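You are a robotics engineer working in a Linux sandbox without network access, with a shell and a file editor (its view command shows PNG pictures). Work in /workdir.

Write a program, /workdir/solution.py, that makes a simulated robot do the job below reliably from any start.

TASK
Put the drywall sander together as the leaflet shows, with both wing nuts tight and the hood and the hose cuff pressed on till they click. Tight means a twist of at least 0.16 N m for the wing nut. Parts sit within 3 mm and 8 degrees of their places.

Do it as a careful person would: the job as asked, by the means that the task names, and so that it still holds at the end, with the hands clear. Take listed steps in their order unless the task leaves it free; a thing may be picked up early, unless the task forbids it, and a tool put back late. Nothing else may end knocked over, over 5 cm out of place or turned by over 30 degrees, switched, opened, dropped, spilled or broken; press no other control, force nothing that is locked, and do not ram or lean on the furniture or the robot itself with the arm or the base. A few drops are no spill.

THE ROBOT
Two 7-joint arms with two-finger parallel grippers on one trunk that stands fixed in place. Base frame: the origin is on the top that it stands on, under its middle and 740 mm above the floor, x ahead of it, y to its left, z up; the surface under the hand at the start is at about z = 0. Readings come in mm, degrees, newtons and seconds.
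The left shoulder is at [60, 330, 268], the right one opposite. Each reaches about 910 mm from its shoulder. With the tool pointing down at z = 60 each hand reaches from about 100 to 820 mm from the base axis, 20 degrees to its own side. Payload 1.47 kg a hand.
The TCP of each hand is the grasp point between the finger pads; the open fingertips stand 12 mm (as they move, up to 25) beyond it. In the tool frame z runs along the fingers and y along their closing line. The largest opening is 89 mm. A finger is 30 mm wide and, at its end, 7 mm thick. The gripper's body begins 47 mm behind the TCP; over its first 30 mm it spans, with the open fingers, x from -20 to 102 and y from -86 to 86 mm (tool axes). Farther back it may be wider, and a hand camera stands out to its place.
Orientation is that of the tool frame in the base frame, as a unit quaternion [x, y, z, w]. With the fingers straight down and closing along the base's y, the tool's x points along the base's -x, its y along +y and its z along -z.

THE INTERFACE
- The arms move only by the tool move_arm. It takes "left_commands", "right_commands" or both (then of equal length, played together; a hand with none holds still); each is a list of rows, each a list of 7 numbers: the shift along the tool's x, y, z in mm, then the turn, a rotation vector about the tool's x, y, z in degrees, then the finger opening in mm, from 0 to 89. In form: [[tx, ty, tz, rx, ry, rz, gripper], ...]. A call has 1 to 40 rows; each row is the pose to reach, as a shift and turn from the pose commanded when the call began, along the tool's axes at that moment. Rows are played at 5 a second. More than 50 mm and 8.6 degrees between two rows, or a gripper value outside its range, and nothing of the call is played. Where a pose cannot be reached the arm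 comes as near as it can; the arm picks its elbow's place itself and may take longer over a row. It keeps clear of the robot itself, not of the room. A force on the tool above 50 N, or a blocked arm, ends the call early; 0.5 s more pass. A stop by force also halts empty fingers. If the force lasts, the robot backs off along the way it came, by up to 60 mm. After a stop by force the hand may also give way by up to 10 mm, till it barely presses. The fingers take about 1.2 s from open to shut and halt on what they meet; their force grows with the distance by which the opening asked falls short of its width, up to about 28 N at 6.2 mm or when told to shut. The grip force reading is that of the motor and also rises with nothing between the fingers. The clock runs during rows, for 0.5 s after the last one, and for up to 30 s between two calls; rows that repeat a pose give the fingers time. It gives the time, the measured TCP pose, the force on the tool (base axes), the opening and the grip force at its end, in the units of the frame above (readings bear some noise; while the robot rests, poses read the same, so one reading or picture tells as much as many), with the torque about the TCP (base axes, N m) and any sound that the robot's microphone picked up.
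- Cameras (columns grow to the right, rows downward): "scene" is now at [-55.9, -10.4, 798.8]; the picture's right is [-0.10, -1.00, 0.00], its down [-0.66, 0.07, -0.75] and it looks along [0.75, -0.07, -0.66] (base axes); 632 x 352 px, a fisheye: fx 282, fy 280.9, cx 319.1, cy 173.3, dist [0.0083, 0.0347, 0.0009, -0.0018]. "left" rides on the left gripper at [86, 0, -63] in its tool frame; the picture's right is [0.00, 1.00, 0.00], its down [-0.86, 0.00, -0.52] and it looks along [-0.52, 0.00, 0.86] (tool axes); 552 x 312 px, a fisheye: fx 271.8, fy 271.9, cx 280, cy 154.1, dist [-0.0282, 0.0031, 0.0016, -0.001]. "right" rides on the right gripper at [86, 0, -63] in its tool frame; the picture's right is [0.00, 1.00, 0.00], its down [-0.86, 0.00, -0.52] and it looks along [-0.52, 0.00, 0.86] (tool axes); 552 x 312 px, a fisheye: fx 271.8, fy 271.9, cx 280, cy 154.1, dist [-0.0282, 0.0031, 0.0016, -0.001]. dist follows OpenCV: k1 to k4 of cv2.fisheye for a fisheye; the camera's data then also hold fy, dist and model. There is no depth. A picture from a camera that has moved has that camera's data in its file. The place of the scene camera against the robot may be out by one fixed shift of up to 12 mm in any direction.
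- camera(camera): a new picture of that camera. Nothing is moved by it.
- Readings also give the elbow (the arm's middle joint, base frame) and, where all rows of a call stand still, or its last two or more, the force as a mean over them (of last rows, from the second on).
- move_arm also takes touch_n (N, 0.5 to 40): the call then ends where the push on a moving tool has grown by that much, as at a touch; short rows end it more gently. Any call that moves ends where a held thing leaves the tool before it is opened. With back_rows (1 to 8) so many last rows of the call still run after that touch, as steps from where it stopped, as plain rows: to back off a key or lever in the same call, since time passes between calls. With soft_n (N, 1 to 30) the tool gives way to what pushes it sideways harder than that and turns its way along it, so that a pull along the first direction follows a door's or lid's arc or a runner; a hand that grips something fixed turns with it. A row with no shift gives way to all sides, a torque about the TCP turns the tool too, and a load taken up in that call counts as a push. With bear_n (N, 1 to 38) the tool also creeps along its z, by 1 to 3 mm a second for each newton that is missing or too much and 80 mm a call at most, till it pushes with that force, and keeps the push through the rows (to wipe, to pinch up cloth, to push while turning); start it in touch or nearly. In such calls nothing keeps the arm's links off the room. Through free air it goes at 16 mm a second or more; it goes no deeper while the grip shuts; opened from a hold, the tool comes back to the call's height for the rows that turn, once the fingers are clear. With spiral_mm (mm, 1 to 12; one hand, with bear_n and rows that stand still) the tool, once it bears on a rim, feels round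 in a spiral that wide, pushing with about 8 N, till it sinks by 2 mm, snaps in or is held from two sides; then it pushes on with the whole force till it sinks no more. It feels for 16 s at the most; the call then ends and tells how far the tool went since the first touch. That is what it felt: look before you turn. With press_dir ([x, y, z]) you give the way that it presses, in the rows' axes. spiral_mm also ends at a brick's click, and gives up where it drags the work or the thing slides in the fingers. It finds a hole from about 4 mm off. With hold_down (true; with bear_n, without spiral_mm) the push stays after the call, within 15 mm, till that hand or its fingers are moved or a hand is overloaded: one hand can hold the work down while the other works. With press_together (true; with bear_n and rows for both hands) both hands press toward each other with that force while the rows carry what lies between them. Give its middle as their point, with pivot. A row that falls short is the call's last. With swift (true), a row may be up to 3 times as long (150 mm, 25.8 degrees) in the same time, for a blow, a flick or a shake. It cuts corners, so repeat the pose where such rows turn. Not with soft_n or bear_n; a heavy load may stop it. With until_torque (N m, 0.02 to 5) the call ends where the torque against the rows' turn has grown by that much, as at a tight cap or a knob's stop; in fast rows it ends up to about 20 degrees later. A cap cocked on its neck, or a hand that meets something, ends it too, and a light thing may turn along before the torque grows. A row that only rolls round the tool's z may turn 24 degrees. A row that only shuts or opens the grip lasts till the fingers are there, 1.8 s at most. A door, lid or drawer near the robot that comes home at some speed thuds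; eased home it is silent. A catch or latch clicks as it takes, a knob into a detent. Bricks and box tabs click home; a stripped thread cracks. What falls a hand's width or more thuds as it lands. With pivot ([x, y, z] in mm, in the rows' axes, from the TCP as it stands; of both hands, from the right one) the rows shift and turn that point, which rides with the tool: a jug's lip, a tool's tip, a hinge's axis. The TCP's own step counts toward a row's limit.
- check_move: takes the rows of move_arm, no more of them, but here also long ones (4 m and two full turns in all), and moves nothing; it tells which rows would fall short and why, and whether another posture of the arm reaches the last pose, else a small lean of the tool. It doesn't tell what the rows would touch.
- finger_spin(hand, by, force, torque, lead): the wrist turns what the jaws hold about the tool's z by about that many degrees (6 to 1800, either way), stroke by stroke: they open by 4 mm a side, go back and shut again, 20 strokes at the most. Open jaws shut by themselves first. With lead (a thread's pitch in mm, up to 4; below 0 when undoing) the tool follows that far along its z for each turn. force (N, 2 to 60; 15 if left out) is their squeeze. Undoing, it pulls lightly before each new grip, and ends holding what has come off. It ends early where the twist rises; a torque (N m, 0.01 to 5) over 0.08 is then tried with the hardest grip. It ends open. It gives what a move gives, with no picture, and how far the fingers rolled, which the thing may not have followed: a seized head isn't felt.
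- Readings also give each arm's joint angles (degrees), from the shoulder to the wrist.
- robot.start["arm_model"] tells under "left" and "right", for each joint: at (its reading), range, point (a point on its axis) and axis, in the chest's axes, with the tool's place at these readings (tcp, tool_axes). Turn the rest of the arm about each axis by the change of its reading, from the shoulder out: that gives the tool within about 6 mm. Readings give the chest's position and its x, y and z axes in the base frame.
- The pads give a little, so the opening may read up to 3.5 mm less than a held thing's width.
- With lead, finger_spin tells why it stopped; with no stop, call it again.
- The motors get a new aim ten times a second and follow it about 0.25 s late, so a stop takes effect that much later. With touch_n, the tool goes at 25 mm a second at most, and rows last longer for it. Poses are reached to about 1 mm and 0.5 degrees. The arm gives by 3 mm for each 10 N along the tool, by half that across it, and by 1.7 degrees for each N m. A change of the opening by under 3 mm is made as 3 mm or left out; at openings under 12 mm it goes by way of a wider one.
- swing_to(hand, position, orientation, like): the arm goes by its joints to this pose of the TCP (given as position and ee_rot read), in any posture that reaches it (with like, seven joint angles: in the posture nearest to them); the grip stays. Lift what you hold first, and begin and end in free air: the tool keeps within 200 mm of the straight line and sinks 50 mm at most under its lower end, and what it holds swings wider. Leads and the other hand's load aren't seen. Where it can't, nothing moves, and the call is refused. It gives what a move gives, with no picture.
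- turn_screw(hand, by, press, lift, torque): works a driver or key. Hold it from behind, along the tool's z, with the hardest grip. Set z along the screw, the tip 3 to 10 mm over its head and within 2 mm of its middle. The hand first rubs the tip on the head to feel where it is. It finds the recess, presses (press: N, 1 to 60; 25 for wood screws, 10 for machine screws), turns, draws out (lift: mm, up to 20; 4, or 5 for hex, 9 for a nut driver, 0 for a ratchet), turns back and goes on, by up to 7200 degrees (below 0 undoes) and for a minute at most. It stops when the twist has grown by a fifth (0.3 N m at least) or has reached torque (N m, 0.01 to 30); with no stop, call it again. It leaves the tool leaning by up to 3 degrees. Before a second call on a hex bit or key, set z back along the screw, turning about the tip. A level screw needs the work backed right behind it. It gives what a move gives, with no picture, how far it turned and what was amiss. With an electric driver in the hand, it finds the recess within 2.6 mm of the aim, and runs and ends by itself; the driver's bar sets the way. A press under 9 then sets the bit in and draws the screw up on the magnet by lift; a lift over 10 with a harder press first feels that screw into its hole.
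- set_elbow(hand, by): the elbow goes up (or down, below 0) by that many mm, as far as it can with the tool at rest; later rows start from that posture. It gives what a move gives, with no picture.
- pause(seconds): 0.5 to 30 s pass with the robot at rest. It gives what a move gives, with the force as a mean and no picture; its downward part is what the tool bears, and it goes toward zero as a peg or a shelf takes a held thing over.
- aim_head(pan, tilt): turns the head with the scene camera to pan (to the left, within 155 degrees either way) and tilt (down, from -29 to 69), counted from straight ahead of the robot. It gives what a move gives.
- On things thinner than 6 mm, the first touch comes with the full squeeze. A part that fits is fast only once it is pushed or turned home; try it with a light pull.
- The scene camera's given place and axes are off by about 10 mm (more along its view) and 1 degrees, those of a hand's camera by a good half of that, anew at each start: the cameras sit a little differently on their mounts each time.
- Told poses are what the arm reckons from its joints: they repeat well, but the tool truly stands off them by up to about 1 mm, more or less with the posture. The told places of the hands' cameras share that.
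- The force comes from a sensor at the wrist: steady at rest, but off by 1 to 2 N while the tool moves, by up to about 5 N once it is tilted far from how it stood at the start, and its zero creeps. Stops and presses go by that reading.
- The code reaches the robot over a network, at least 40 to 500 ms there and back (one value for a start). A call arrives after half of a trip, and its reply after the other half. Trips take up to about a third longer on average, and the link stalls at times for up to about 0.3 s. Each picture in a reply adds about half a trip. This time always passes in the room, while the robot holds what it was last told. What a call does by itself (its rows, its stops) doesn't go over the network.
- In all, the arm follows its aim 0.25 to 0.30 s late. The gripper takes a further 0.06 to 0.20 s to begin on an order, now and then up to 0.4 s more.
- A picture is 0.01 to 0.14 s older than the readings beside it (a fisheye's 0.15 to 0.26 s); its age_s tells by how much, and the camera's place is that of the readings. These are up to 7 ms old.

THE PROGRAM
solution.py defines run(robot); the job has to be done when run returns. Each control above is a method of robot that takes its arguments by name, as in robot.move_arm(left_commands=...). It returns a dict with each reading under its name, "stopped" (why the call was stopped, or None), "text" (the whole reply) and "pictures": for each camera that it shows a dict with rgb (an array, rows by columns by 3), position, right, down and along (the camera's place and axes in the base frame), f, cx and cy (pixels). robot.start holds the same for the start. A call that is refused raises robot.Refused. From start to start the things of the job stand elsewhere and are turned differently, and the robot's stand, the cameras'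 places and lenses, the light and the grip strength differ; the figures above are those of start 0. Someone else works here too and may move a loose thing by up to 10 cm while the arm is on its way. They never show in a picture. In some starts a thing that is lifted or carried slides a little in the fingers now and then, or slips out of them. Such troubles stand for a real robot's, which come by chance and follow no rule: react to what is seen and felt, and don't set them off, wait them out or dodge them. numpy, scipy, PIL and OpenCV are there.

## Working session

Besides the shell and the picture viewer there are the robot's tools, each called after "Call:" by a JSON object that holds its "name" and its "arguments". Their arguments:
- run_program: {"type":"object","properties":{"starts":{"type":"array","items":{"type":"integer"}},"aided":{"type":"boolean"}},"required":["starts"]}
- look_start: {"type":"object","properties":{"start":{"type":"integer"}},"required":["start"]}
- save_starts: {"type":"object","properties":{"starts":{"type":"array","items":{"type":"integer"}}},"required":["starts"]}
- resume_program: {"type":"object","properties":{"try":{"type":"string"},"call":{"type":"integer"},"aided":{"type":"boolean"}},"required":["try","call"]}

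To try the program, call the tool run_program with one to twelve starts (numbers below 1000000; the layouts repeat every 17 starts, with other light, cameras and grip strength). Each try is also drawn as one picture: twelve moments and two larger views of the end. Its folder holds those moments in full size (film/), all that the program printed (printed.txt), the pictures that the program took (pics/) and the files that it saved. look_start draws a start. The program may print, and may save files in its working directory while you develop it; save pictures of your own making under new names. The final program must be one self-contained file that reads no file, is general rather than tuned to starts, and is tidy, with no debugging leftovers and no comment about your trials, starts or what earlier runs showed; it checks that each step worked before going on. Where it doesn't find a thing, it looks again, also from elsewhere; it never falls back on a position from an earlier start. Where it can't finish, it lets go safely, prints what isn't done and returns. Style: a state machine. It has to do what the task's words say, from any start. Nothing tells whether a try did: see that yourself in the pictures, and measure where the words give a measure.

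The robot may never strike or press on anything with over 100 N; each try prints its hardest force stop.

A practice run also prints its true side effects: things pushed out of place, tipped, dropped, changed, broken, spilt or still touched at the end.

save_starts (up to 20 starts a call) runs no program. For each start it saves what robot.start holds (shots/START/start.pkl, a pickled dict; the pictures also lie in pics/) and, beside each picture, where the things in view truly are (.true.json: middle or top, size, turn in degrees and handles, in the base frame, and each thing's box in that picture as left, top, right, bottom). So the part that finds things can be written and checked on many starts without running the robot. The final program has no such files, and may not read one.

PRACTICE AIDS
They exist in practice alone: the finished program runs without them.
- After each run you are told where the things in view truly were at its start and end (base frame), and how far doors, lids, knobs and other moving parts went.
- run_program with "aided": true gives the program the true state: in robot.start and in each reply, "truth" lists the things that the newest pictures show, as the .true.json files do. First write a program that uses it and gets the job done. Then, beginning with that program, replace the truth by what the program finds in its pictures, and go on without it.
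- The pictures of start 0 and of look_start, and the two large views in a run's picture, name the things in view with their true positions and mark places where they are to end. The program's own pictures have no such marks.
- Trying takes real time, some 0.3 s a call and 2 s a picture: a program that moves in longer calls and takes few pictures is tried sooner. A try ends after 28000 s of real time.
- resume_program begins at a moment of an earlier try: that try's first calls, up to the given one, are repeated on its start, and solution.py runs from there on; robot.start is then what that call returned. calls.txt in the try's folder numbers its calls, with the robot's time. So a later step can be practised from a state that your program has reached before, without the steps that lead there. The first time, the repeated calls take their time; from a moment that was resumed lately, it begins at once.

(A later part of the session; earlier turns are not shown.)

```bash
cd /workdir; cat src/30_arms.py
```

```text
# ---------------------------------------------------------------- the arms

PAD_HALF_WIDTH = 15.0
WIDE_OPEN = 89.0
HOVER = 45.0
TRAVEL_HEIGHT = 160.0
JOINT_RESERVE = (0, 0, 0, 0, 0, 0, 12)
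PARKED = np.array([-65.0, -10, 0, 115, 0, 75, 0])
BASE_GUARD = np.array([12.0, 0, 85, 89])
CAMERA_ON_TOOL = pose(np.array([[0, 1, 0], [-0.857, 0, -0.515], [-0.515, 0, 0.857]]).T, (86, 0, -63))


def tip_length(opening):
    """How far the fingertips stand beyond the TCP; their links swing on an arc."""
    return np.sqrt(55.0 ** 2 - (35.5 - (WIDE_OPEN - opening) / 2) ** 2) - 30.0


def finger_solids(opening):
    tip, inner = tip_length(opening), opening / 2
    solids = []
    for side in (-1, 1):
        solids.append(box(both(PAD_HALF_WIDTH), side * np.array([inner, inner + 7]), (tip - 38, tip)))
        solids.append(box(both(10), side * np.array([inner + 7, inner + 14]), (tip - 55, tip - 11)))
        solids.append(box(both(13), side * np.array([inner + 2, inner + 24]), (tip - 70, tip - 38)))
    return solids


def finger_balls(opening):
    """The fingers as balls (x, y, z, radius) in the tool frame."""
    tip, inner = tip_length(opening), opening / 2
    balls = []
    for side in (-1, 1):
        pad = itertools.product(np.linspace(-14, 14, 8), (1, 6), (1, 5, 10, 18, 27, 36))
        balls += [(x, side * (inner + y), tip - z, 1) for x, y, z in pad]
        back = itertools.product((-6, 0, 6), (15, 24, 33, 42))
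        balls += [(x, side * (inner + 10), tip - z, 4.5) for x, z in back]
        balls += [(0, side * (inner + y), tip - z, 14) for y, z in ((10, 48), (22, 58))]
        balls += [(0, side * (56 + inner / 3), -z, 14) for z in (48, 66)]
    return np.array(balls, float)


def finger_ends(opening):
    """The corners of the fingertips, as balls of no size."""
    across = [side * (opening / 2 + out) for side in both(1) for out in (0, 7)]
    return np.array(list(itertools.product(both(PAD_HALF_WIDTH), across, [tip_length(opening)], [0])))


HAND_BALLS = np.array(
    [(0, y, -z, r) for y in (-32, 0, 32) for z, r in ((68, 24), (92, 28))]
    + [(0, y, -z, 35) for y in both(15) for z in (115, 140)]
    + [(0, 0, -z, 41) for z in (170, 200, 230, 255)]
    + [(86, y, -z, 19) for y in both(8) for z in (66, 80)]
    + [(62, 0, -92, 12), (42, 0, -104, 12)]
    + [(-38, y, -z, 22) for y in both(12) for z in (96, 112)], float)


POSTURE_SEEDS = ([(swivel, 0, 60) for swivel in (0, 40, -40, 80, -80)] + [(0, twist, 60) for twist in both(80)]
                 + [(0, twist, -40) for twist in both(60)])


class Chain:
    """Kinematics of one arm, for many postures at once."""

    def __init__(self, model, chest):
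        self.rest = np.array(model["at"], float)
        self.low, self.high = np.array(model["range"], float).T + np.outer((1, -1), JOINT_RESERVE)
        self.points = apply(chest, model["point"])
        axes = np.array(model["axis"]) @ chest[:3, :3].T
        self.axes = axes / np.linalg.norm(axes, axis=1, keepdims=True)
        self.cross = np.array([np.cross(np.eye(3), axis) for axis in self.axes])
        turn = Rotation.from_matrix(np.array(model["tool_axes"]).T).as_matrix()
        self.tool = chest @ pose(turn, model["tcp"])
        self.shoulder = self.points[0]

    def forward(self, joints):
        """Tool poses, and a point on each joint's axis with its direction."""
        angles = np.radians(joints - self.rest)[..., None, None]
        turns = np.eye(3) + np.sin(angles) * self.cross + (1 - np.cos(angles)) * (self.cross @ self.cross)
        steps = np.tile(np.eye(4), (len(joints), 7, 1, 1))
        steps[..., :3, :3] = turns
        steps[..., :3, 3] = self.points - (turns @ self.points[..., None])[..., 0]
        for i in range(1, 7):
            steps[:, i] = steps[:, i - 1] @ steps[:, i]
        points = (steps[..., :3, :3] @ self.points[..., None])[..., 0] + steps[..., :3, 3]
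        axes = (steps[..., :3, :3] @ self.axes[..., None])[..., 0]
        return steps[:, 6] @ self.tool, points, axes

    def jacobian(self, tool, points, axes):
        lever = (tool[:, None, :3, 3] - points) / 1000
        return np.concatenate([np.cross(axes, lever), axes], -1).transpose(0, 2, 1)

    def step(self, joints, goals, damping=1e-6):
        """The least change of the joints towards the goals, as the arm itself makes it."""
        tool, points, axes = self.forward(joints)
        turn = Rotation.from_matrix(goals[..., :3, :3] @ tool[:, :3, :3].transpose(0, 2, 1))
        error = np.hstack([(goals[..., :3, 3] - tool[:, :3, 3]) / 1000, turn.as_rotvec()])
        J = self.jacobian(tool, points, axes)
        weights = np.linalg.solve(J @ J.transpose(0, 2, 1) + damping * np.eye(6), error[..., None])
        change = np.degrees(J.transpose(0, 2, 1) @ weights)[..., 0]
        change *= 25 / np.maximum(np.abs(change).max(1, keepdims=True), 25)
        return joints + change, np.linalg.norm(error, axis=1)

    def follow(self, joints, path):
        """Postures along a tool path (steps x starts x 7), NaN from where it is lost."""
        postures, lost = [], np.zeros(len(joints), bool)
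        for goal in path:
            before = joints
            for _ in range(4):
                joints, error = self.step(joints, goal)
            lost |= (error > 1e-3) | (np.abs(joints - before).max(1) > 24)
            postures.append(np.where(lost[:, None], np.nan, joints))
        return np.array(postures)

    def solve(self, goals):
        """Several postures for each tool pose (goals x tries x 7), NaN where none was found."""
        signs = np.sign(self.forward(np.array([[0, 0, 0, 180.0, 0, 0, 0]]))[2][0, :, 2])
        seeds = []
        for goal in goals:
            bearing = heading(goal[:3, 3] - 240 * goal[:3, 2] - self.shoulder)
            seeds += [[signs[0] * (bearing - swivel), -10, signs[2] * swivel, 130, twist, wrist, 0]
                      for swivel, twist, wrist in POSTURE_SEEDS]
        joints = np.array(seeds, float)
        goals = np.repeat(goals, len(joints) // len(goals), 0)
        left = self.forward(joints)[0][:, :3, :3].transpose(0, 2, 1) @ goals[:, :3, :3]
        roll = np.arctan2(left[:, 1, 0] - left[:, 0, 1], left[:, 0, 0] + left[:, 1, 1])
        joints[:, 6] = np.degrees(roll) * np.sign(self.axes[6] @ self.tool[:3, 2])
        for damping in np.geomspace(1e-2, 1e-5, 24):
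            joints, error = self.step(joints, goals, damping)
            joints[:, 6] = wrap(joints[:, 6])
            joints[:, :6] = np.clip(joints[:, :6], self.low[:6] + 9, self.high[:6] - 9)
        joints[error > 1e-3] = np.nan
        return joints.reshape(-1, len(POSTURE_SEEDS), 7)

    def balls(self, points, axes):
        """Upper arm and forearm as balls (postures x balls x 4)."""
        shoulder, top, elbow, wrist = points[:, 1], points[:, 2], points[:, 3], points[:, 4]
        bend = wrist + axes[:, 4] * np.sum((elbow - wrist) * axes[:, 4], -1, keepdims=True)
        beside = -np.sign(self.shoulder[1]) * axes
        balls = [(shoulder + t * (top - shoulder) + out * beside[:, 1], r)
                 for t, out, r in ((0, 20, 80), (0.3, 25, 72), (0.6, 0, 55), (0.85, 0, 55))]
        balls += [(elbow + out * beside[:, 3], 58) for out in both(35)]
        balls += [(bend + t * (wrist - bend) + out * beside[:, 3], r)
                  for t, out, r in ((0.15, -25, 64), (0.35, 0, 50), (0.55, 0, 48))]
        balls += [(bend + t * (wrist - bend) + out * beside[:, 5], r)
                  for t, out, r in ((0.76, -25, 54), (1, -35, 50), (1, 30, 50))]
        return np.stack([np.c_[centre, np.full(len(centre), r)] for centre, r in balls], 1)


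def ball_gap(a, b):
    """Least distance between two sets of balls, for each posture."""
    apart = np.linalg.norm(a[:, :, None, :3] - b[:, None, :, :3], axis=-1)
    return (apart - a[:, :, None, 3] - b[:, None, :, 3]).min((1, 2))


def placed_balls(poses, balls):
    centres = apply(np.asarray(poses), balls[:, :3])
    return np.concatenate([centres, np.broadcast_to(balls[:, 3:], centres.shape[:-1] + (1,))], -1)


class Arm:
    """One arm: its readings, its moves, and the planning of its ways."""

    def __init__(self, cell, name):
        self.cell, self.name = cell, name
        start = cell.reading
        chest = pose(np.array(start["chest axes"]).T, start["chest position"])
        self.chain = Chain(start["arm_model"][name], chest)
        self.commanded = self.tool
        self.opening = WIDE_OPEN if self.width > WIDE_OPEN - 2 else self.width
        self.mount = np.eye(4)
        self.calibrated = False
        self.load = None
        self.side = np.sign(self.chain.shoulder[1])

    def read(self, key):
        return np.array(self.cell.reading[f"{self.name}_{key}"], float)

    @property
    def tool(self):
        return pose(Rotation.from_quat(self.read("ee_rot")).as_matrix(), self.read("position"))

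    @property
    def width(self):
        return float(self.read("grip_width"))

    @property
    def joints(self):
        return self.read("joint angles")

    @property
    def other(self):
        return next(arm for arm in self.cell.arms if arm is not self)

    def rows(self, path):
        """Tool poses as rows, their turn vectors running on past a half turn."""
        back, rows, turn = inverse(self.commanded), [], np.zeros(3)
        for step in (back @ goal for goal in path):
            short = turn_vector(step)
            long = short - 360 * short / max(np.linalg.norm(short), 1e-9)
            turn = min(short, long, key=lambda way: np.linalg.norm(way - turn))
            rows.append([*map(float, step[:3, 3]), *map(float, turn), float(self.opening)])
        return rows

    def play(self, path, pressing=False, **options):
        """Plays tool poses as rows, in as few calls as will do; tells why it stopped, if it did.

        The arm's small standing error is taken up as it goes, unless it is meant to give under a push.
        """
        path = list(path)
        while path:
            rows = list(itertools.takewhile(lambda row: np.linalg.norm(row[3:6]) < 200, self.rows(path[:40])))
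            reply = self.cell.call("move_arm", **{f"{self.name}_commands": rows}, **options)
            goal, path = path[len(rows) - 1], path[len(rows):]
            distance, angle = gap(goal, self.tool)
            if pressing and not reply["stopped"]:
                self.commanded = goal
            elif reply["stopped"] or distance > 2.5 or angle > 1.5:
                self.commanded = self.tool
            else:
                drift = inverse(goal) @ self.tool
                self.commanded = goal @ shift(*0.3 * drift[:3, 3]) @ spin(*0.3 * turn_vector(drift))
            if reply["stopped"]:
                return reply["stopped"]
        return None

    def move(self, goal, step=40.0, rest=0, **options):
        return self.play(tool_line(self.commanded, goal, step=step) + [goal] * rest, **options)

    def feel(self, goal, force, slow=12.0):
        """Moves straight to a pose, the last stretch slowly, till it touches; tells whether it did."""
        way = goal[:3, 3] - self.commanded[:3, 3]
        length = max(np.linalg.norm(way), 1e-6)
        slow = min(slow, length)
        marks = np.r_[np.linspace(length, slow, int(np.ceil((length - slow) / 8)) + 1)[1:],
                      np.linspace(slow, 0, min(int(slow / (1.2 if force < 20 else 0.6)), 28) + 2)[1:], 0]
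        if self.play([shift(*-way * mark / length) @ goal for mark in marks], pressing=True, touch_n=force):
            return True
        short = (goal - self.tool)[:3, 3] @ way / length
        if short > 1.5:
            self.play([shift(*-way * short / length) @ goal], pressing=True)
        return short > 1.5

    def grip(self, opening):
        opening = float(np.clip(opening, 0, WIDE_OPEN))
        if opening != self.opening:
            self.opening = opening
            self.play([self.commanded])
        return self.width

    def picture(self):
        return Picture(self.cell.call("camera", camera=self.name)["pictures"][self.name], self)

    def body(self, joints):
        """The whole arm as balls."""
        tool, points, axes = self.chain.forward(joints[None])
        fingers = np.array([(0, y, -10, 36) for y in both(28)], float)
        hand = placed_balls(tool, np.vstack([HAND_BALLS, fingers]))
        return np.concatenate([self.chain.balls(points, axes), hand], 1)

    def ease(self, postures, shared=True, agile=True):
        """How much room each posture has, to limits, to the robot and to the room; above 0 will do.

        shared: the other arm counts where it stands, not where it parks.
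        """
        shape = postures.shape[:-1]
        postures = postures.reshape(-1, 7)
        ease = np.full(len(postures), -1e3)
        found = ~np.isnan(postures[:, 0])
        if found.any():
            joints = postures[found]
            tool, points, axes = self.chain.forward(joints)
            links, hand = self.chain.balls(points, axes), placed_balls(tool, HAND_BALLS)
            outer = np.concatenate([links[:, -3:], hand], 1)
            margins = [np.minimum(joints - self.chain.low, self.chain.high - joints).min(1) - 4,
                       ball_gap(outer, links[:, :4]) - 5,
                       self.cell.room.clearance(links[:, 2:]) - 12]
            if agile:
                agility = np.linalg.svd(self.chain.jacobian(tool, points, axes), compute_uv=False)[:, -1]
                margins.append((agility - 0.035) * 500)
            neighbour = self.other.body(self.other.joints if shared else PARKED)
            margins.append(ball_gap(np.concatenate([links, hand], 1), neighbour) - 28)
            for arm in self.cell.arms:
                pads = apply(tool, [(0, y, 0) for y in both(20)]) - arm.chain.shoulder * (1, 1, 0) - BASE_GUARD[:3]
                pads[..., 2] = np.maximum(pads[..., 2], 0)
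                margins.append(2 * (np.linalg.norm(pads, axis=-1).min(1) - BASE_GUARD[3]))
            ease[found] = np.min(margins, 0)
        return ease.reshape(shape)

    def comfort(self, postures, shared=True):
        """Above 0 for a posture that will do: 1 where it is roomy and plain, less where cramped or twisted."""
        ease = self.ease(postures, shared)
        twist = np.nan_to_num(np.abs(postures[..., [2, 4]]).sum(-1))
        return np.clip(ease / 25, 0, 1) / (1 + (twist / 150) ** 2)

    def reaches(self, goals, shared=False):
        """The comfort of the best posture for each tool pose."""
        return self.comfort(self.chain.solve(np.array(goals)), shared).max(1) if len(goals) else np.zeros(0)

    def room_for_hand(self, tools, opening=None):
        """Clearance of the hand and what it holds at each of these poses."""
        balls = [HAND_BALLS, finger_balls(self.opening if opening is None else opening)[::3]]
        if self.load:
            balls.append(placed_balls(self.load.in_hand, self.load.part.shape.balls))
        return self.cell.room.clearance(placed_balls(tools, np.vstack(balls)))

    def upright(self, T, scatter=0.0):
        """A fingers-down pose near T, at a handy distance from the shoulder."""
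        x, y, yaw = scatter * self.cell.dice.normal(size=3)
        out = np.array([max(T[0, 3] + x, 280), T[1, 3] + y]) - self.chain.shoulder[:2]
        at = self.chain.shoulder[:2] + out * np.clip(np.linalg.norm(out), 300, 600) / np.linalg.norm(out)
        return tool_pose((*at, max(T[2, 3], TRAVEL_HEIGHT)), tool_angles(T)[1] + yaw)

    def routes(self, goal):
        """Tool paths to the goal: plain ones first, then detours by way of upright poses."""
        start = self.commanded
        ways = [(height, None) for height in (0, TRAVEL_HEIGHT)] + [(TRAVEL_HEIGHT, 0), (260, None), (260, 0)]
        for height, scatter in ways + [(TRAVEL_HEIGHT, 40), (260, 40)] * 2:
            out, back = [start, raised(start, height)], [raised(goal, height), goal]
            if scatter is not None:
                out.append(self.upright(out[-1], scatter))
                back.insert(0, self.upright(back[0], scatter))
            yaw = wrap(tool_angles(back[0])[1] - tool_angles(out[-1])[1])
            for winding in (0, -360 * np.sign(yaw)):
                yield polyline(start, out[1:]) + tool_line(out[-1], back[0], winding) + polyline(back[0], back[1:])

    def postures(self, goal, then=(), shared=True):
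        """Plainly reached postures at a pose from which the poses `then` can follow, the best first."""
        postures = self.chain.solve(goal[None])[0]
        postures = postures[self.ease(postures, shared) > 0]
        if not len(postures):
            return postures, np.zeros(0)
        above = raised(goal, TRAVEL_HEIGHT)
        way_out = self.chain.follow(postures, [goal] + polyline(goal, [above, self.upright(above)]))
        way_out[..., 6] = np.clip(way_out[..., 6], -150, 150)
        plain = (self.ease(way_out, shared).min(0) > 0) & (np.abs(way_out[-1, :, 4]) < 75) & (way_out[-1, :, 5] > 0)
        comfort = plain * self.comfort(self.chain.follow(postures, [goal] + polyline(goal, then)), shared).min(0)
        best = [i for i in np.argsort(-comfort) if comfort[i] > 0]
        return postures[best], comfort[best]

    def can_descend(self, goal):
        return self.postures(shift(z=HOVER) @ goal, [goal], shared=False)[1].max(initial=0) > 0.08

    def travel(self, goal, then=(), rest=0):
        """Goes to a pose in free air, in a posture from which the poses `then` can follow."""
        onward = polyline(goal, then)
        ends, comfort = self.postures(goal, then)
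        if not len(ends):
            raise Blocked(f"the {self.name} arm has no posture for that pose")
        for _ in range(3):
            slack = min(0.0, self.ease(self.joints[None])[0] - 3)
            for path in filter(self.is_clear, self.routes(goal)):
                if self.runs_well(path, onward, 0.5 * comfort[0], slack):
                    return self.finish(path, rest)
                index, hops = self.junction(path, ends[comfort > 0.6 * comfort[0]], slack)
                if hops and self.allows(path[:index + 1]):
                    self.finish(path[:index + 1])
                    self.swivel(hops)
                    if self.runs_well(path[index:], onward, 0.25 * comfort[0], slack):
                        return self.finish(path[index:], rest)
                    break
            else:
                break
        raise Blocked(f"no clear way for the {self.name} arm")

    def is_clear(self, path):
        """Whether hand and load have room along a path: as much as at its ends, and more between them."""
        tools = np.array([self.commanded, *path])
        room = self.room_for_hand(tools)
        away = np.linalg.norm(tools[:, None, :3, 3] - tools[[0, -1], :3, 3], axis=-1)
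        return np.all(room > np.minimum((np.minimum(room[[0, -1]], 20) - 3 + 0.2 * away).min(1), 30))

    def runs_well(self, path, onward, comfort, slack):
        along = self.chain.follow(self.joints[None], path + onward)[:, 0]
        return (self.comfort(along[len(path) - 1:]).min() > comfort and self.ease(along).min() > slack
                and self.allows(path + onward))

    def junction(self, path, ends, slack):
        """Where on a path the elbow can swing over into a posture that arrives well, and the postures between."""
        out = self.chain.follow(self.joints[None], path)
        back = self.chain.follow(ends, path[::-1])[::-1]
        usable = ((np.minimum.accumulate(self.ease(out)) > slack) & (self.room_for_hand(np.array(path)) > 30)[:, None]
                  & (np.minimum.accumulate(self.ease(back)[::-1])[::-1] > 0))
        change = np.where(usable, np.abs(out - back).max(-1), np.inf)
        index, end = np.unravel_index(change.argmin(), change.shape)
        if not 5 < change[index, end] < 150:
            return 0, []
        between = np.linspace(out[index, 0], back[index, end], 3 * int(change[index, end] / 30 + 1) + 1)
        for _ in range(6):
            between, error = self.chain.step(between, path[index])
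        smooth = error.max() < 1e-3 and np.abs(np.diff(between, axis=0)).max() < 20
        return index, list(between[3::3]) if smooth and self.ease(between, agile=False).min() > slack else []

    def swivel(self, postures):
        """Swings the arm through postures that leave the tool where it is."""
        tool = self.commanded
        for joints in postures:
            try:
                reply = self.cell.call(
                    "swing_to", hand=self.name, position=tool[:3, 3].tolist(), like=joints.tolist(),
                    orientation=Rotation.from_matrix(tool[:3, :3]).as_quat().tolist())
            except self.cell.robot.Refused:
                return
            self.commanded = self.tool
            if reply["stopped"]:
                raise Setback(f"the {self.name} arm was stopped: {reply['stopped']}")

    def finish(self, path, rest=0):
        stopped = self.play(path + path[-1:] * rest)
        if stopped or gap(self.tool, path[-1])[0] > 6:
            raise Setback(f"the {self.name} arm did not arrive: {stopped or 'it fell short'}")

    def allows(self, path):
        """Asks the robot whether the arm can follow this path from where it stands."""
        picks = np.unique(np.linspace(0, len(path) - 1, 40).round().astype(int))
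        reply = self.cell.robot.check_move(**{f"{self.name}_commands": self.rows([path[i] for i in picks])})
        return "fall short" not in reply["text"]

    def travel_to_any(self, goals, rest=0):
        """Goes to the first of these poses that can be reached."""
        goals = [T for T, room in zip(goals, self.room_for_hand(np.array(goals))) if room > 15]
        tries = 0
        for batch in range(0, len(goals), 8):
            for goal, comfort in zip(goals[batch:], self.reaches(goals[batch:batch + 8], shared=True)):
                if comfort > 0.2 and tries < 5:
                    tries += 1
                    with contextlib.suppress(Blocked):
                        return self.travel(goal, rest=rest)
        raise Blocked(f"the {self.name} arm reaches none of the poses asked")

    def draw_back(self):
        """Takes a hand that has little room straight towards its shoulder."""
        if self.room_for_hand(self.commanded[None])[0] < 20:
            inward = (self.chain.shoulder - self.commanded[:3, 3]) * (1, 1, 0)
            self.move(shift(*100 * inward / np.linalg.norm(inward)) @ self.commanded)

    def park(self):
        """Turns the arm away to its own side."""
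        postures = np.array([np.r_[PARKED[:6], np.clip(self.joints[6], -limit, limit)] for limit in (120, 60, 0)])
        goals = self.chain.forward(postures)[0]
        if gap(self.tool, goals[0])[0] > 40:
            self.travel_to_any(list(goals))


class Cell:
    """The robot, its last readings, and what is known of the room."""

    def __init__(self, robot):
        self.robot, self.reading = robot, dict(robot.start)
        self.dice = np.random.default_rng(0)
        self.arms = [Arm(self, "left"), Arm(self, "right")]
        self.room = Room([arm.chain.shoulder for arm in self.arms])
        self.clicks = 0

    def call(self, name, **arguments):
        reply = getattr(self.robot, name)(**arguments)
        self.reading.update(reply)
        self.clicks += sum(line.startswith("heard") and ("snap" in line or "click" in line)
                           for line in reply["text"].splitlines())
        return reply
```

```bash
cd /workdir; cat src/20_parts.py src/50_eyes.py
```

```text
# ---------------------------------------------------------------- the parts

PLATE_TOP = 14.0
STUD_X, STUD_TOP, PORT_X = 120.0, 34.0, 60.0
PLATE_HOLES = np.array([(x, y, PLATE_TOP) for x in range(-60, 61, 30) for y in both(12)], float)
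HALF_TURN, FULL_TURN = range(0, 180, 10), range(0, 360, 12)
BOARD_HALF, BOARD_FLOOR, BOARD_RIM, RIM_WIDTH = (125.0, 120.0), 6.0, 12.0, 5.0


class Shape:
    """A rigid thing as convex solids; upright, its origin lies in the middle of its foot."""

    def __init__(self, name, solids, mask=None, rests=()):
        self.name, self.solids, self.mask, self.rests = name, solids, mask, rests
        self.corners = np.vstack([solid.corners for solid in solids])
        self.middle = (self.corners.min(0) + self.corners.max(0)) / 2
        self.half = self.corners.max(0) - self.middle
        self.radius = np.linalg.norm(self.corners - self.middle, axis=1).max()
        spread = [solid.middle + solid.half * np.array(cell) * ((0.8, 0.8, 1) if solid.cylinder else 1)
                  for solid in solids for cell in itertools.product((-1, 0, 1), repeat=3)]
        self.balls = np.c_[np.array(spread), np.ones(len(spread))]

    def distance(self, points):
        return np.min([solid.distance(points) for solid in self.solids], 0)

    def resting(self, turn, at, ground):
        """The pose in which the shape, turned so, lies on the ground with its middle over a point."""
        middle = apply(turn, self.middle)
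        return shift(at[0] - middle[0], at[1] - middle[1], ground - apply(turn, self.corners)[:, 2].min()) @ turn


def wing(side):
    outline = ((6, 2.5), (16.5, 8.5), (19, 16), (17, 21), (11.5, 21), (6, 12))
    return Solid([(x, side * y, z) for x in both(1.5) for y, z in outline])


PLATE = Shape("plate", [box(both(140), both(45), (0, PLATE_TOP)),
                        box(both(82), both(28), (PLATE_TOP, 22))]
              + [drum(((PLATE_TOP, 3), (STUD_TOP, 3)), x=x) for x in both(STUD_X)],
              "untanned", [(spin(), HALF_TURN)])
BAR = Shape("clamp bar", [box(both(13), both(43), (0, 10))], "hood",
            [(spin(), HALF_TURN), (spin(y=90), HALF_TURN)])
NUT = Shape("wing nut", [drum(((0, 7.5), (12, 7.4))), wing(1), wing(-1)], "grey",
            [(spin(), HALF_TURN)] + [(spin(y=90) @ spin(z=roll), FULL_TURN) for roll in (-19, 0, 19)])
GRID = Shape("dust grid", [box(both(77), both(23), (0, 6)), box(both(24), both(4), (6, 21))], "slats",
             [(spin(), HALF_TURN)])
HOOD = Shape("hood", [box(both(84.7), both(30.8), (0, 27)), drum(((27, 16), (74, 15.5)), x=PORT_X),
                      box((-80, -64), both(10), (27, 61)), box((10, 26), both(10), (27, 61)),
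                      rounded_box((-82, 28), both(14), (60, 80), 6)], "hood",
             [(spin(x=roll), FULL_TURN) for roll in (0, 108, -108)])
RING = Shape("suction ring", [drum(((0, 21.5), (18, 21.5)))], "red",
             [(spin(), [0]), (spin(y=90), HALF_TURN)])
CUFF = Shape("hose cuff", [drum(((0, 20), (27.5, 20))), drum(((27.5, 18), (60, 17.8)))], "black",
             [(spin(), [0]), (spin(y=180), [0]), (spin(y=94), FULL_TURN)])
PARTS = (HOOD, CUFF, BAR, BAR, RING, GRID, NUT, NUT)
BOARD = Shape("board", [box(both(BOARD_HALF[0]), both(BOARD_HALF[1]), (0, BOARD_FLOOR))])
RIM = Shape("rim", [box((x, x - np.sign(x) * RIM_WIDTH), both(BOARD_HALF[1]), (0, BOARD_RIM)) for x in both(BOARD_HALF[0])]
            + [box(both(BOARD_HALF[0]), (y, y - np.sign(y) * RIM_WIDTH), (0, BOARD_RIM)) for y in both(BOARD_HALF[1])])
LEAFLET_LEAN = 27.0
LEAFLET = Shape("leaflet", [box((0, 140), both(212), (-70, 300))])
ARM_BASE = Shape("arm base", [drum(((0, 64), (14, 64))), drum(((0, 48), (200, 48))),
                              box((-120, 0), both(30), (0, 60))])
OVERHEAD = Shape("space of the panel lift", [box((495, 1500), (0, 1200), (525, 1200))])
COLUMN = Shape("column", [drum(((0, 60), (150, 60))), drum(((150, 45), (900, 45)), x=-15)])


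class Thing:
    """A shape at a place (None while it is unknown); a fitted part has its seat in the plate's frame too."""

    def __init__(self, shape, place=None):
        self.shape, self.place, self.seat = shape, place, None

    @property
    def middle(self):
        return apply(self.place, self.shape.middle)

    def distance(self, balls):
        """Least distance of each set of balls from this thing, up to 40."""
        centres, radii = apply(inverse(self.place), balls[..., :3].reshape(-1, 3)), balls[..., 3].ravel()
        near = (np.abs(centres - self.shape.middle) - self.shape.half).max(1) - radii < 40
        distance = np.full(len(radii), 40.0)
        distance[near] = self.shape.distance(centres[near]) - radii[near]
        return distance.reshape(balls.shape[:-1]).min(-1)


class Room:
    """What stands on the table, for keeping clear of it."""

    def __init__(self, shoulders):
        self.things = [Thing(COLUMN, shift()), Thing(OVERHEAD, shift())]
        self.things += [Thing(ARM_BASE, shift(*at[:2])) for at in shoulders]
        self.plate = Thing(PLATE)
        self.things += [self.plate, *map(Thing, PARTS)]

    def all(self, shape):
        return [thing for thing in self.things if thing.shape is shape]

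    def loose(self):
        return [thing for thing in self.things if thing.shape in PARTS and thing.seat is None]

    def fitted(self):
        return [thing for thing in self.things if thing.seat is not None]

    def seats(self, shape):
        """The poses in the plate's frame that the next part of this shape may take."""
        if shape in (RING, CUFF):
            port = self.all(HOOD)[0].seat @ shift(PORT_X, 0, 27 if shape is RING else 47)
            return [port @ spin(z=yaw) for yaw in range(0, 360, 15)]
        if shape in (GRID, HOOD):
            return [shift(z=PLATE_TOP) @ spin(z=yaw) for yaw in (0, 180)]
        taken = [np.sign(part.seat[0, 3]) for part in self.fitted() if part.shape is shape]
        height, yaws = (PLATE_TOP, (0, 180)) if shape is BAR else (PLATE_TOP + 10, range(0, 360, 20))
        return [shift(x, 0, height) @ spin(z=yaw) for x in both(STUD_X) if np.sign(x) not in taken for yaw in yaws]

    def move_plate(self, place):
        self.plate.place = place
        for part in self.fitted():
            part.place = place @ part.seat

    def grounded(self, shape, place):
        """A pose set down on the table or board, if it is that near to it."""
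        corners = apply(place, shape.corners)
        height = (corners[:, 2] - self.ground(corners)).min()
        return shift(z=-height) @ place if -4 < height < 2 else place

    def ground(self, points):
        """Height of the table or board under points."""
        points = np.asarray(points, float)
        height = np.zeros(points.shape[:-1])
        for board in self.all(BOARD):
            inside = np.all(np.abs(apply(inverse(board.place), points)[..., :2]) < BOARD_HALF, -1)
            height = np.where(inside, BOARD_FLOOR, height)
        return height

    def headroom(self, balls):
        """Least height of each set of balls (sets x balls x 4) over the table and the boards."""
        return (balls[..., 2] - balls[..., 3] - self.ground(balls[..., :3])).min(-1)

    def elbowroom(self, balls, without=()):
        """Least distance of each set of balls from the things, up to 40."""
        least = np.full(len(balls), 40.0)
        for thing in self.things:
            if thing.place is not None and thing.shape is not BOARD and thing not in without:
                least = np.minimum(least, thing.distance(balls))
        return least

    def space_round(self, part):
        return self.elbowroom(np.r_[part.middle, 30][None, None], [part])[0]

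    def clearance(self, balls, without=()):
        return np.minimum(self.headroom(balls), self.elbowroom(balls, without))


# ---------------------------------------------------------------- looking round

SURVEY_VIEWS = ((68, 340), (35, 430), (35, 300), (-5, 310), (-45, 300))
CLEAR_MATCH = 0.42


def view_pose(at, yaw, elevation, distance, off_centre=0.0):
    """The tool pose whose camera sees a point from this elevation and distance, so far off its axis."""
    tool = tool_pose((0, 0, 0), yaw, 59 - elevation + off_centre)
    sight = (spin(z=yaw) @ spin(y=elevation))[:3, 0]
    return shift(*(np.asarray(at) - distance * sight - apply(tool, CAMERA_ON_TOOL[:3, 3]))) @ tool


def views(at, yaws, elevations, distances, off_centre=0.0):
    return [view_pose(at, yaw, elevation, distance, off_centre)
            for distance in distances for elevation in elevations for yaw in yaws]


def yaws_round(arm):
    """Yaws all round, the nearest to the hand's own first."""
    return tool_angles(arm.commanded)[1] + np.array(sorted(range(-180, 180, 20), key=abs))


class Eyes:
    """Takes pictures with the hands' cameras and keeps the room up to date."""

    def __init__(self, cell):
        self.cell, self.room, self.plate = cell, cell.room, cell.room.plate

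    def look(self, arm, poses):
        """A picture from the first of these poses that the arm can reach."""
        arm.other.park()
        arm.grip(WIDE_OPEN)
        arm.travel_to_any(poses, rest=1)
        return arm.picture()

    def hiding(self, but=None):
        """The known things, whose image must not be taken for another's."""
        return [thing for thing in self.room.things
                if thing.place is not None and thing is not but and thing.shape not in (BOARD, RIM, OVERHEAD)]

    def sweep(self, scatter):
        """Pictures of the whole table from above; scatter varies the points of view."""
        pictures = []
        for arm in self.cell.arms[::-1]:
            for inward, reach in SURVEY_VIEWS:
                bearing = -arm.side * inward
                at = arm.chain.shoulder + reach * spin(z=bearing)[:3, 0] + self.cell.dice.uniform(-scatter, scatter, 3)
                yaws = bearing + np.array([180, 150, 210, 100, 260])
                with contextlib.suppress(Blocked):
                    pictures.append(self.look(arm, views(at * (1, 1, 0), yaws, (80, 70), [400])))
        if not pictures:
            raise Setback("no view of the table")
        return pictures

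    def survey(self, scatter=0):
        """Finds the leaflet and the plate, calibrates the cameras on the plate, then finds the rest."""
        pictures = self.sweep(scatter)
        mosaic = Mosaic(pictures)
        if not self.room.all(LEAFLET):
            place = mosaic.find_leaflet(self.hiding())
            if place is None:
                raise Setback("the leaflet was not found")
            self.room.things.append(Thing(LEAFLET, place))
        self.find_plate(mosaic)
        for arm in self.cell.arms:
            if not arm.calibrated:
                self.calibrate(arm, [picture for picture in pictures if picture.arm is arm])
        mosaic = Mosaic(pictures)
        self.room.things = [thing for thing in self.room.things if thing.shape not in (BOARD, RIM)]
        for _ in range(2):
            place = mosaic.find_board(self.hiding() + self.room.all(BOARD))
            if place is not None:
                self.room.things += [Thing(BOARD, place), Thing(RIM, place)]
        for part in self.room.loose():
            part.place = None
        self.find_missing(mosaic)

    def find_plate(self, mosaic):
        built = [self.plate, *self.room.fitted()]
        found = mosaic.find(PLATE, self.room, [thing for thing in self.hiding() if thing.shape not in PARTS + (PLATE,)])
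        if found:
            place, before = found[0].place, self.plate.place
            flipped = before is not None and place[:3, 0] @ before[:3, 0] < 0
            self.room.move_plate(place @ spin(z=180 * flipped))
        elif len(built) == 1:
            raise Setback("the plate was not found")

    def find_missing(self, mosaic):
        for part in self.room.loose():
            if part.place is None:
                found = mosaic.find(part.shape, self.room, self.hiding())
                part.place = found[0].place if found else None

    def calibrate(self, arm, pictures):
        """Works out how the camera sits on the hand, from the plate's holes seen from all round."""
        bearing = heading(self.plate.middle - arm.chain.shoulder)
        for turn, elevation, distance in ((50, 80, 240), (120, 62, 200), (240, 70, 215), (310, 58, 200)):
            yaws = bearing + turn + np.array([0, 15, -15, 30, -30])
            with contextlib.suppress(Blocked):
                pictures.append(self.look(arm, views(self.plate.middle, yaws, [elevation], [distance, distance + 50])))
        for _ in range(2):
            fit = fit_holes(pictures, self.plate.place, calibrate=True)
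            if fit is None:
                arm.mount, arm.calibrated = np.eye(4), False
                raise Setback(f"the {arm.name} camera could not be calibrated")
            arm.mount, arm.calibrated = fit[1], True
            self.room.move_plate(fit[0])

    def close_pictures(self, arm, thing):
        """Near pictures of a thing: from straight above, and aslant from another side."""
        distances = 130 + 0.8 * thing.shape.radius + thing.shape.half[2] + np.array([15, 75, 150])
        off_centre = 14 - thing.shape.radius / 15
        pictures = [self.look(arm, views(thing.middle, yaws_round(arm), (88, 100, 75), distances, off_centre))]
        yaws = tool_angles(arm.commanded)[1] + np.array([60, -60, 90, -90, 35, -35])
        beside = [arm.commanded @ shift(y=y) for y in (70, -70, 45, -45)]
        with contextlib.suppress(Blocked):
            pictures.append(self.look(arm, views(thing.middle, yaws, (72, 62), distances[:2], off_centre) + beside))
        return pictures

    def measure(self, arm, part):
        """Measures a loose part from near by; looks farther round if it is not where it was."""
        for _ in range(3):
            last = part.middle
            pictures = self.close_pictures(arm, part)
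            looks = [(picture, picture.open_view(self.hiding(but=part))) for picture in pictures]
            sighting = locate(part.shape, last, 25, self.room.ground(last), looks, guess=part.place)
            if sighting.match > CLEAR_MATCH:
                part.place = self.room.grounded(part.shape, sighting.place)
                if np.linalg.norm(part.middle - last) < 30:
                    return self.review(arm, pictures, part)
            else:
                part.place = None
                self.seek(arm, last)
                if part.place is None:
                    break
        part.place = None
        raise Setback(f"the {part.shape.name} is not where it was seen")

    def review(self, arm, pictures, part):
        """Makes sure that a part's neighbours still lie where they were seen."""
        gone = [other for other in self.room.loose() if other is not part and other.place is not None
                and np.linalg.norm(other.middle - part.middle) < 130 and self.is_gone(other, pictures)]
        if gone:
            for other in gone:
                other.place = None
            self.seek(arm, part.middle)

    def is_gone(self, thing, pictures):
        """Whether pictures show the place of a thing without the thing in it."""
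        chart = Chart(thing.middle, (1.6 * thing.shape.radius,) * 2, min(40 / thing.shape.radius, 1.5))
        covered = seen = whole = 0
        for picture in pictures:
            pixels, inside = chart.pixels(picture), chart.shadow(thing.shape.solids, thing.place, picture.eye)
            view = inside * sample(picture.open_view(self.hiding(but=thing)), pixels)
            covered += np.sum(view * sample(picture.masks[thing.shape.mask], pixels))
            seen, whole = seen + view.sum(), max(whole, inside.sum())
        return seen > 0.4 * whole and covered < 0.3 * seen

    def confirm(self, arm, part):
        """Makes sure, from just above it, that a part still lies where it was measured."""
        picture = arm.picture()
        looks = [(picture, picture.open_view(self.hiding(but=part)))]
        sighting = refine(part.shape, part.place, looks, leeway(part.shape, part.place), reaches=(12, 7, 4, 2.5))
        if sighting.match < CLEAR_MATCH:
            nearby = locate(part.shape, part.middle, 40, self.room.ground(part.middle), looks)
            sighting = nearby if nearby.match > sighting.match + 0.25 else sighting
        moved = np.linalg.norm(apply(sighting.place, part.shape.middle) - part.middle)
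        if self.is_gone(part, [picture]) or (sighting.match > CLEAR_MATCH and moved > 4):
            raise Setback(f"the {part.shape.name} has been moved")

    def seek(self, arm, near):
        """Looks for the missing parts round a point."""
        pictures = []
        for offset in both(45):
            poses = views((near[0] + offset, near[1], 0), yaws_round(arm), (90, 75), (330, 400))
            with contextlib.suppress(Blocked):
                pictures.append(self.look(arm, poses))
        if pictures:
            self.find_missing(Mosaic(pictures))

    def measure_plate(self, arm):
        """Measures the plate from near by: by its holes, else by its outline, or by the hood once that is on."""
        for _ in range(2):
            hood = next((part for part in self.room.fitted() if part.shape is HOOD), None)
            base = hood or self.plate
            pictures = self.close_pictures(arm, base)
            covers = [part for part in self.room.fitted() if part.shape in (RING, CUFF)]
            covers += [thing for thing in self.hiding() if thing is not self.plate and thing.seat is None]
            looks = [(picture, picture.open_view(covers)) for picture in pictures]
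            sighting = refine(base.shape, base.place, looks, leeway(base.shape, base.place), reaches=(14, 7, 4, 2.5, 2.5))
            if sighting.match > 0.3:
                place = sighting.place @ inverse(hood.seat) if hood else sighting.place
                place = shift(*place[:2, 3]) @ spin(z=heading(place[:3, 0]))
                bare = all(part.shape in (BAR, NUT) for part in self.room.fitted())
                fit = fit_holes(pictures, place) if bare else None
                self.room.move_plate(fit[0] if fit else place)
                return pictures
            self.survey(scatter=30)
        raise Setback("the plate could not be measured")
```

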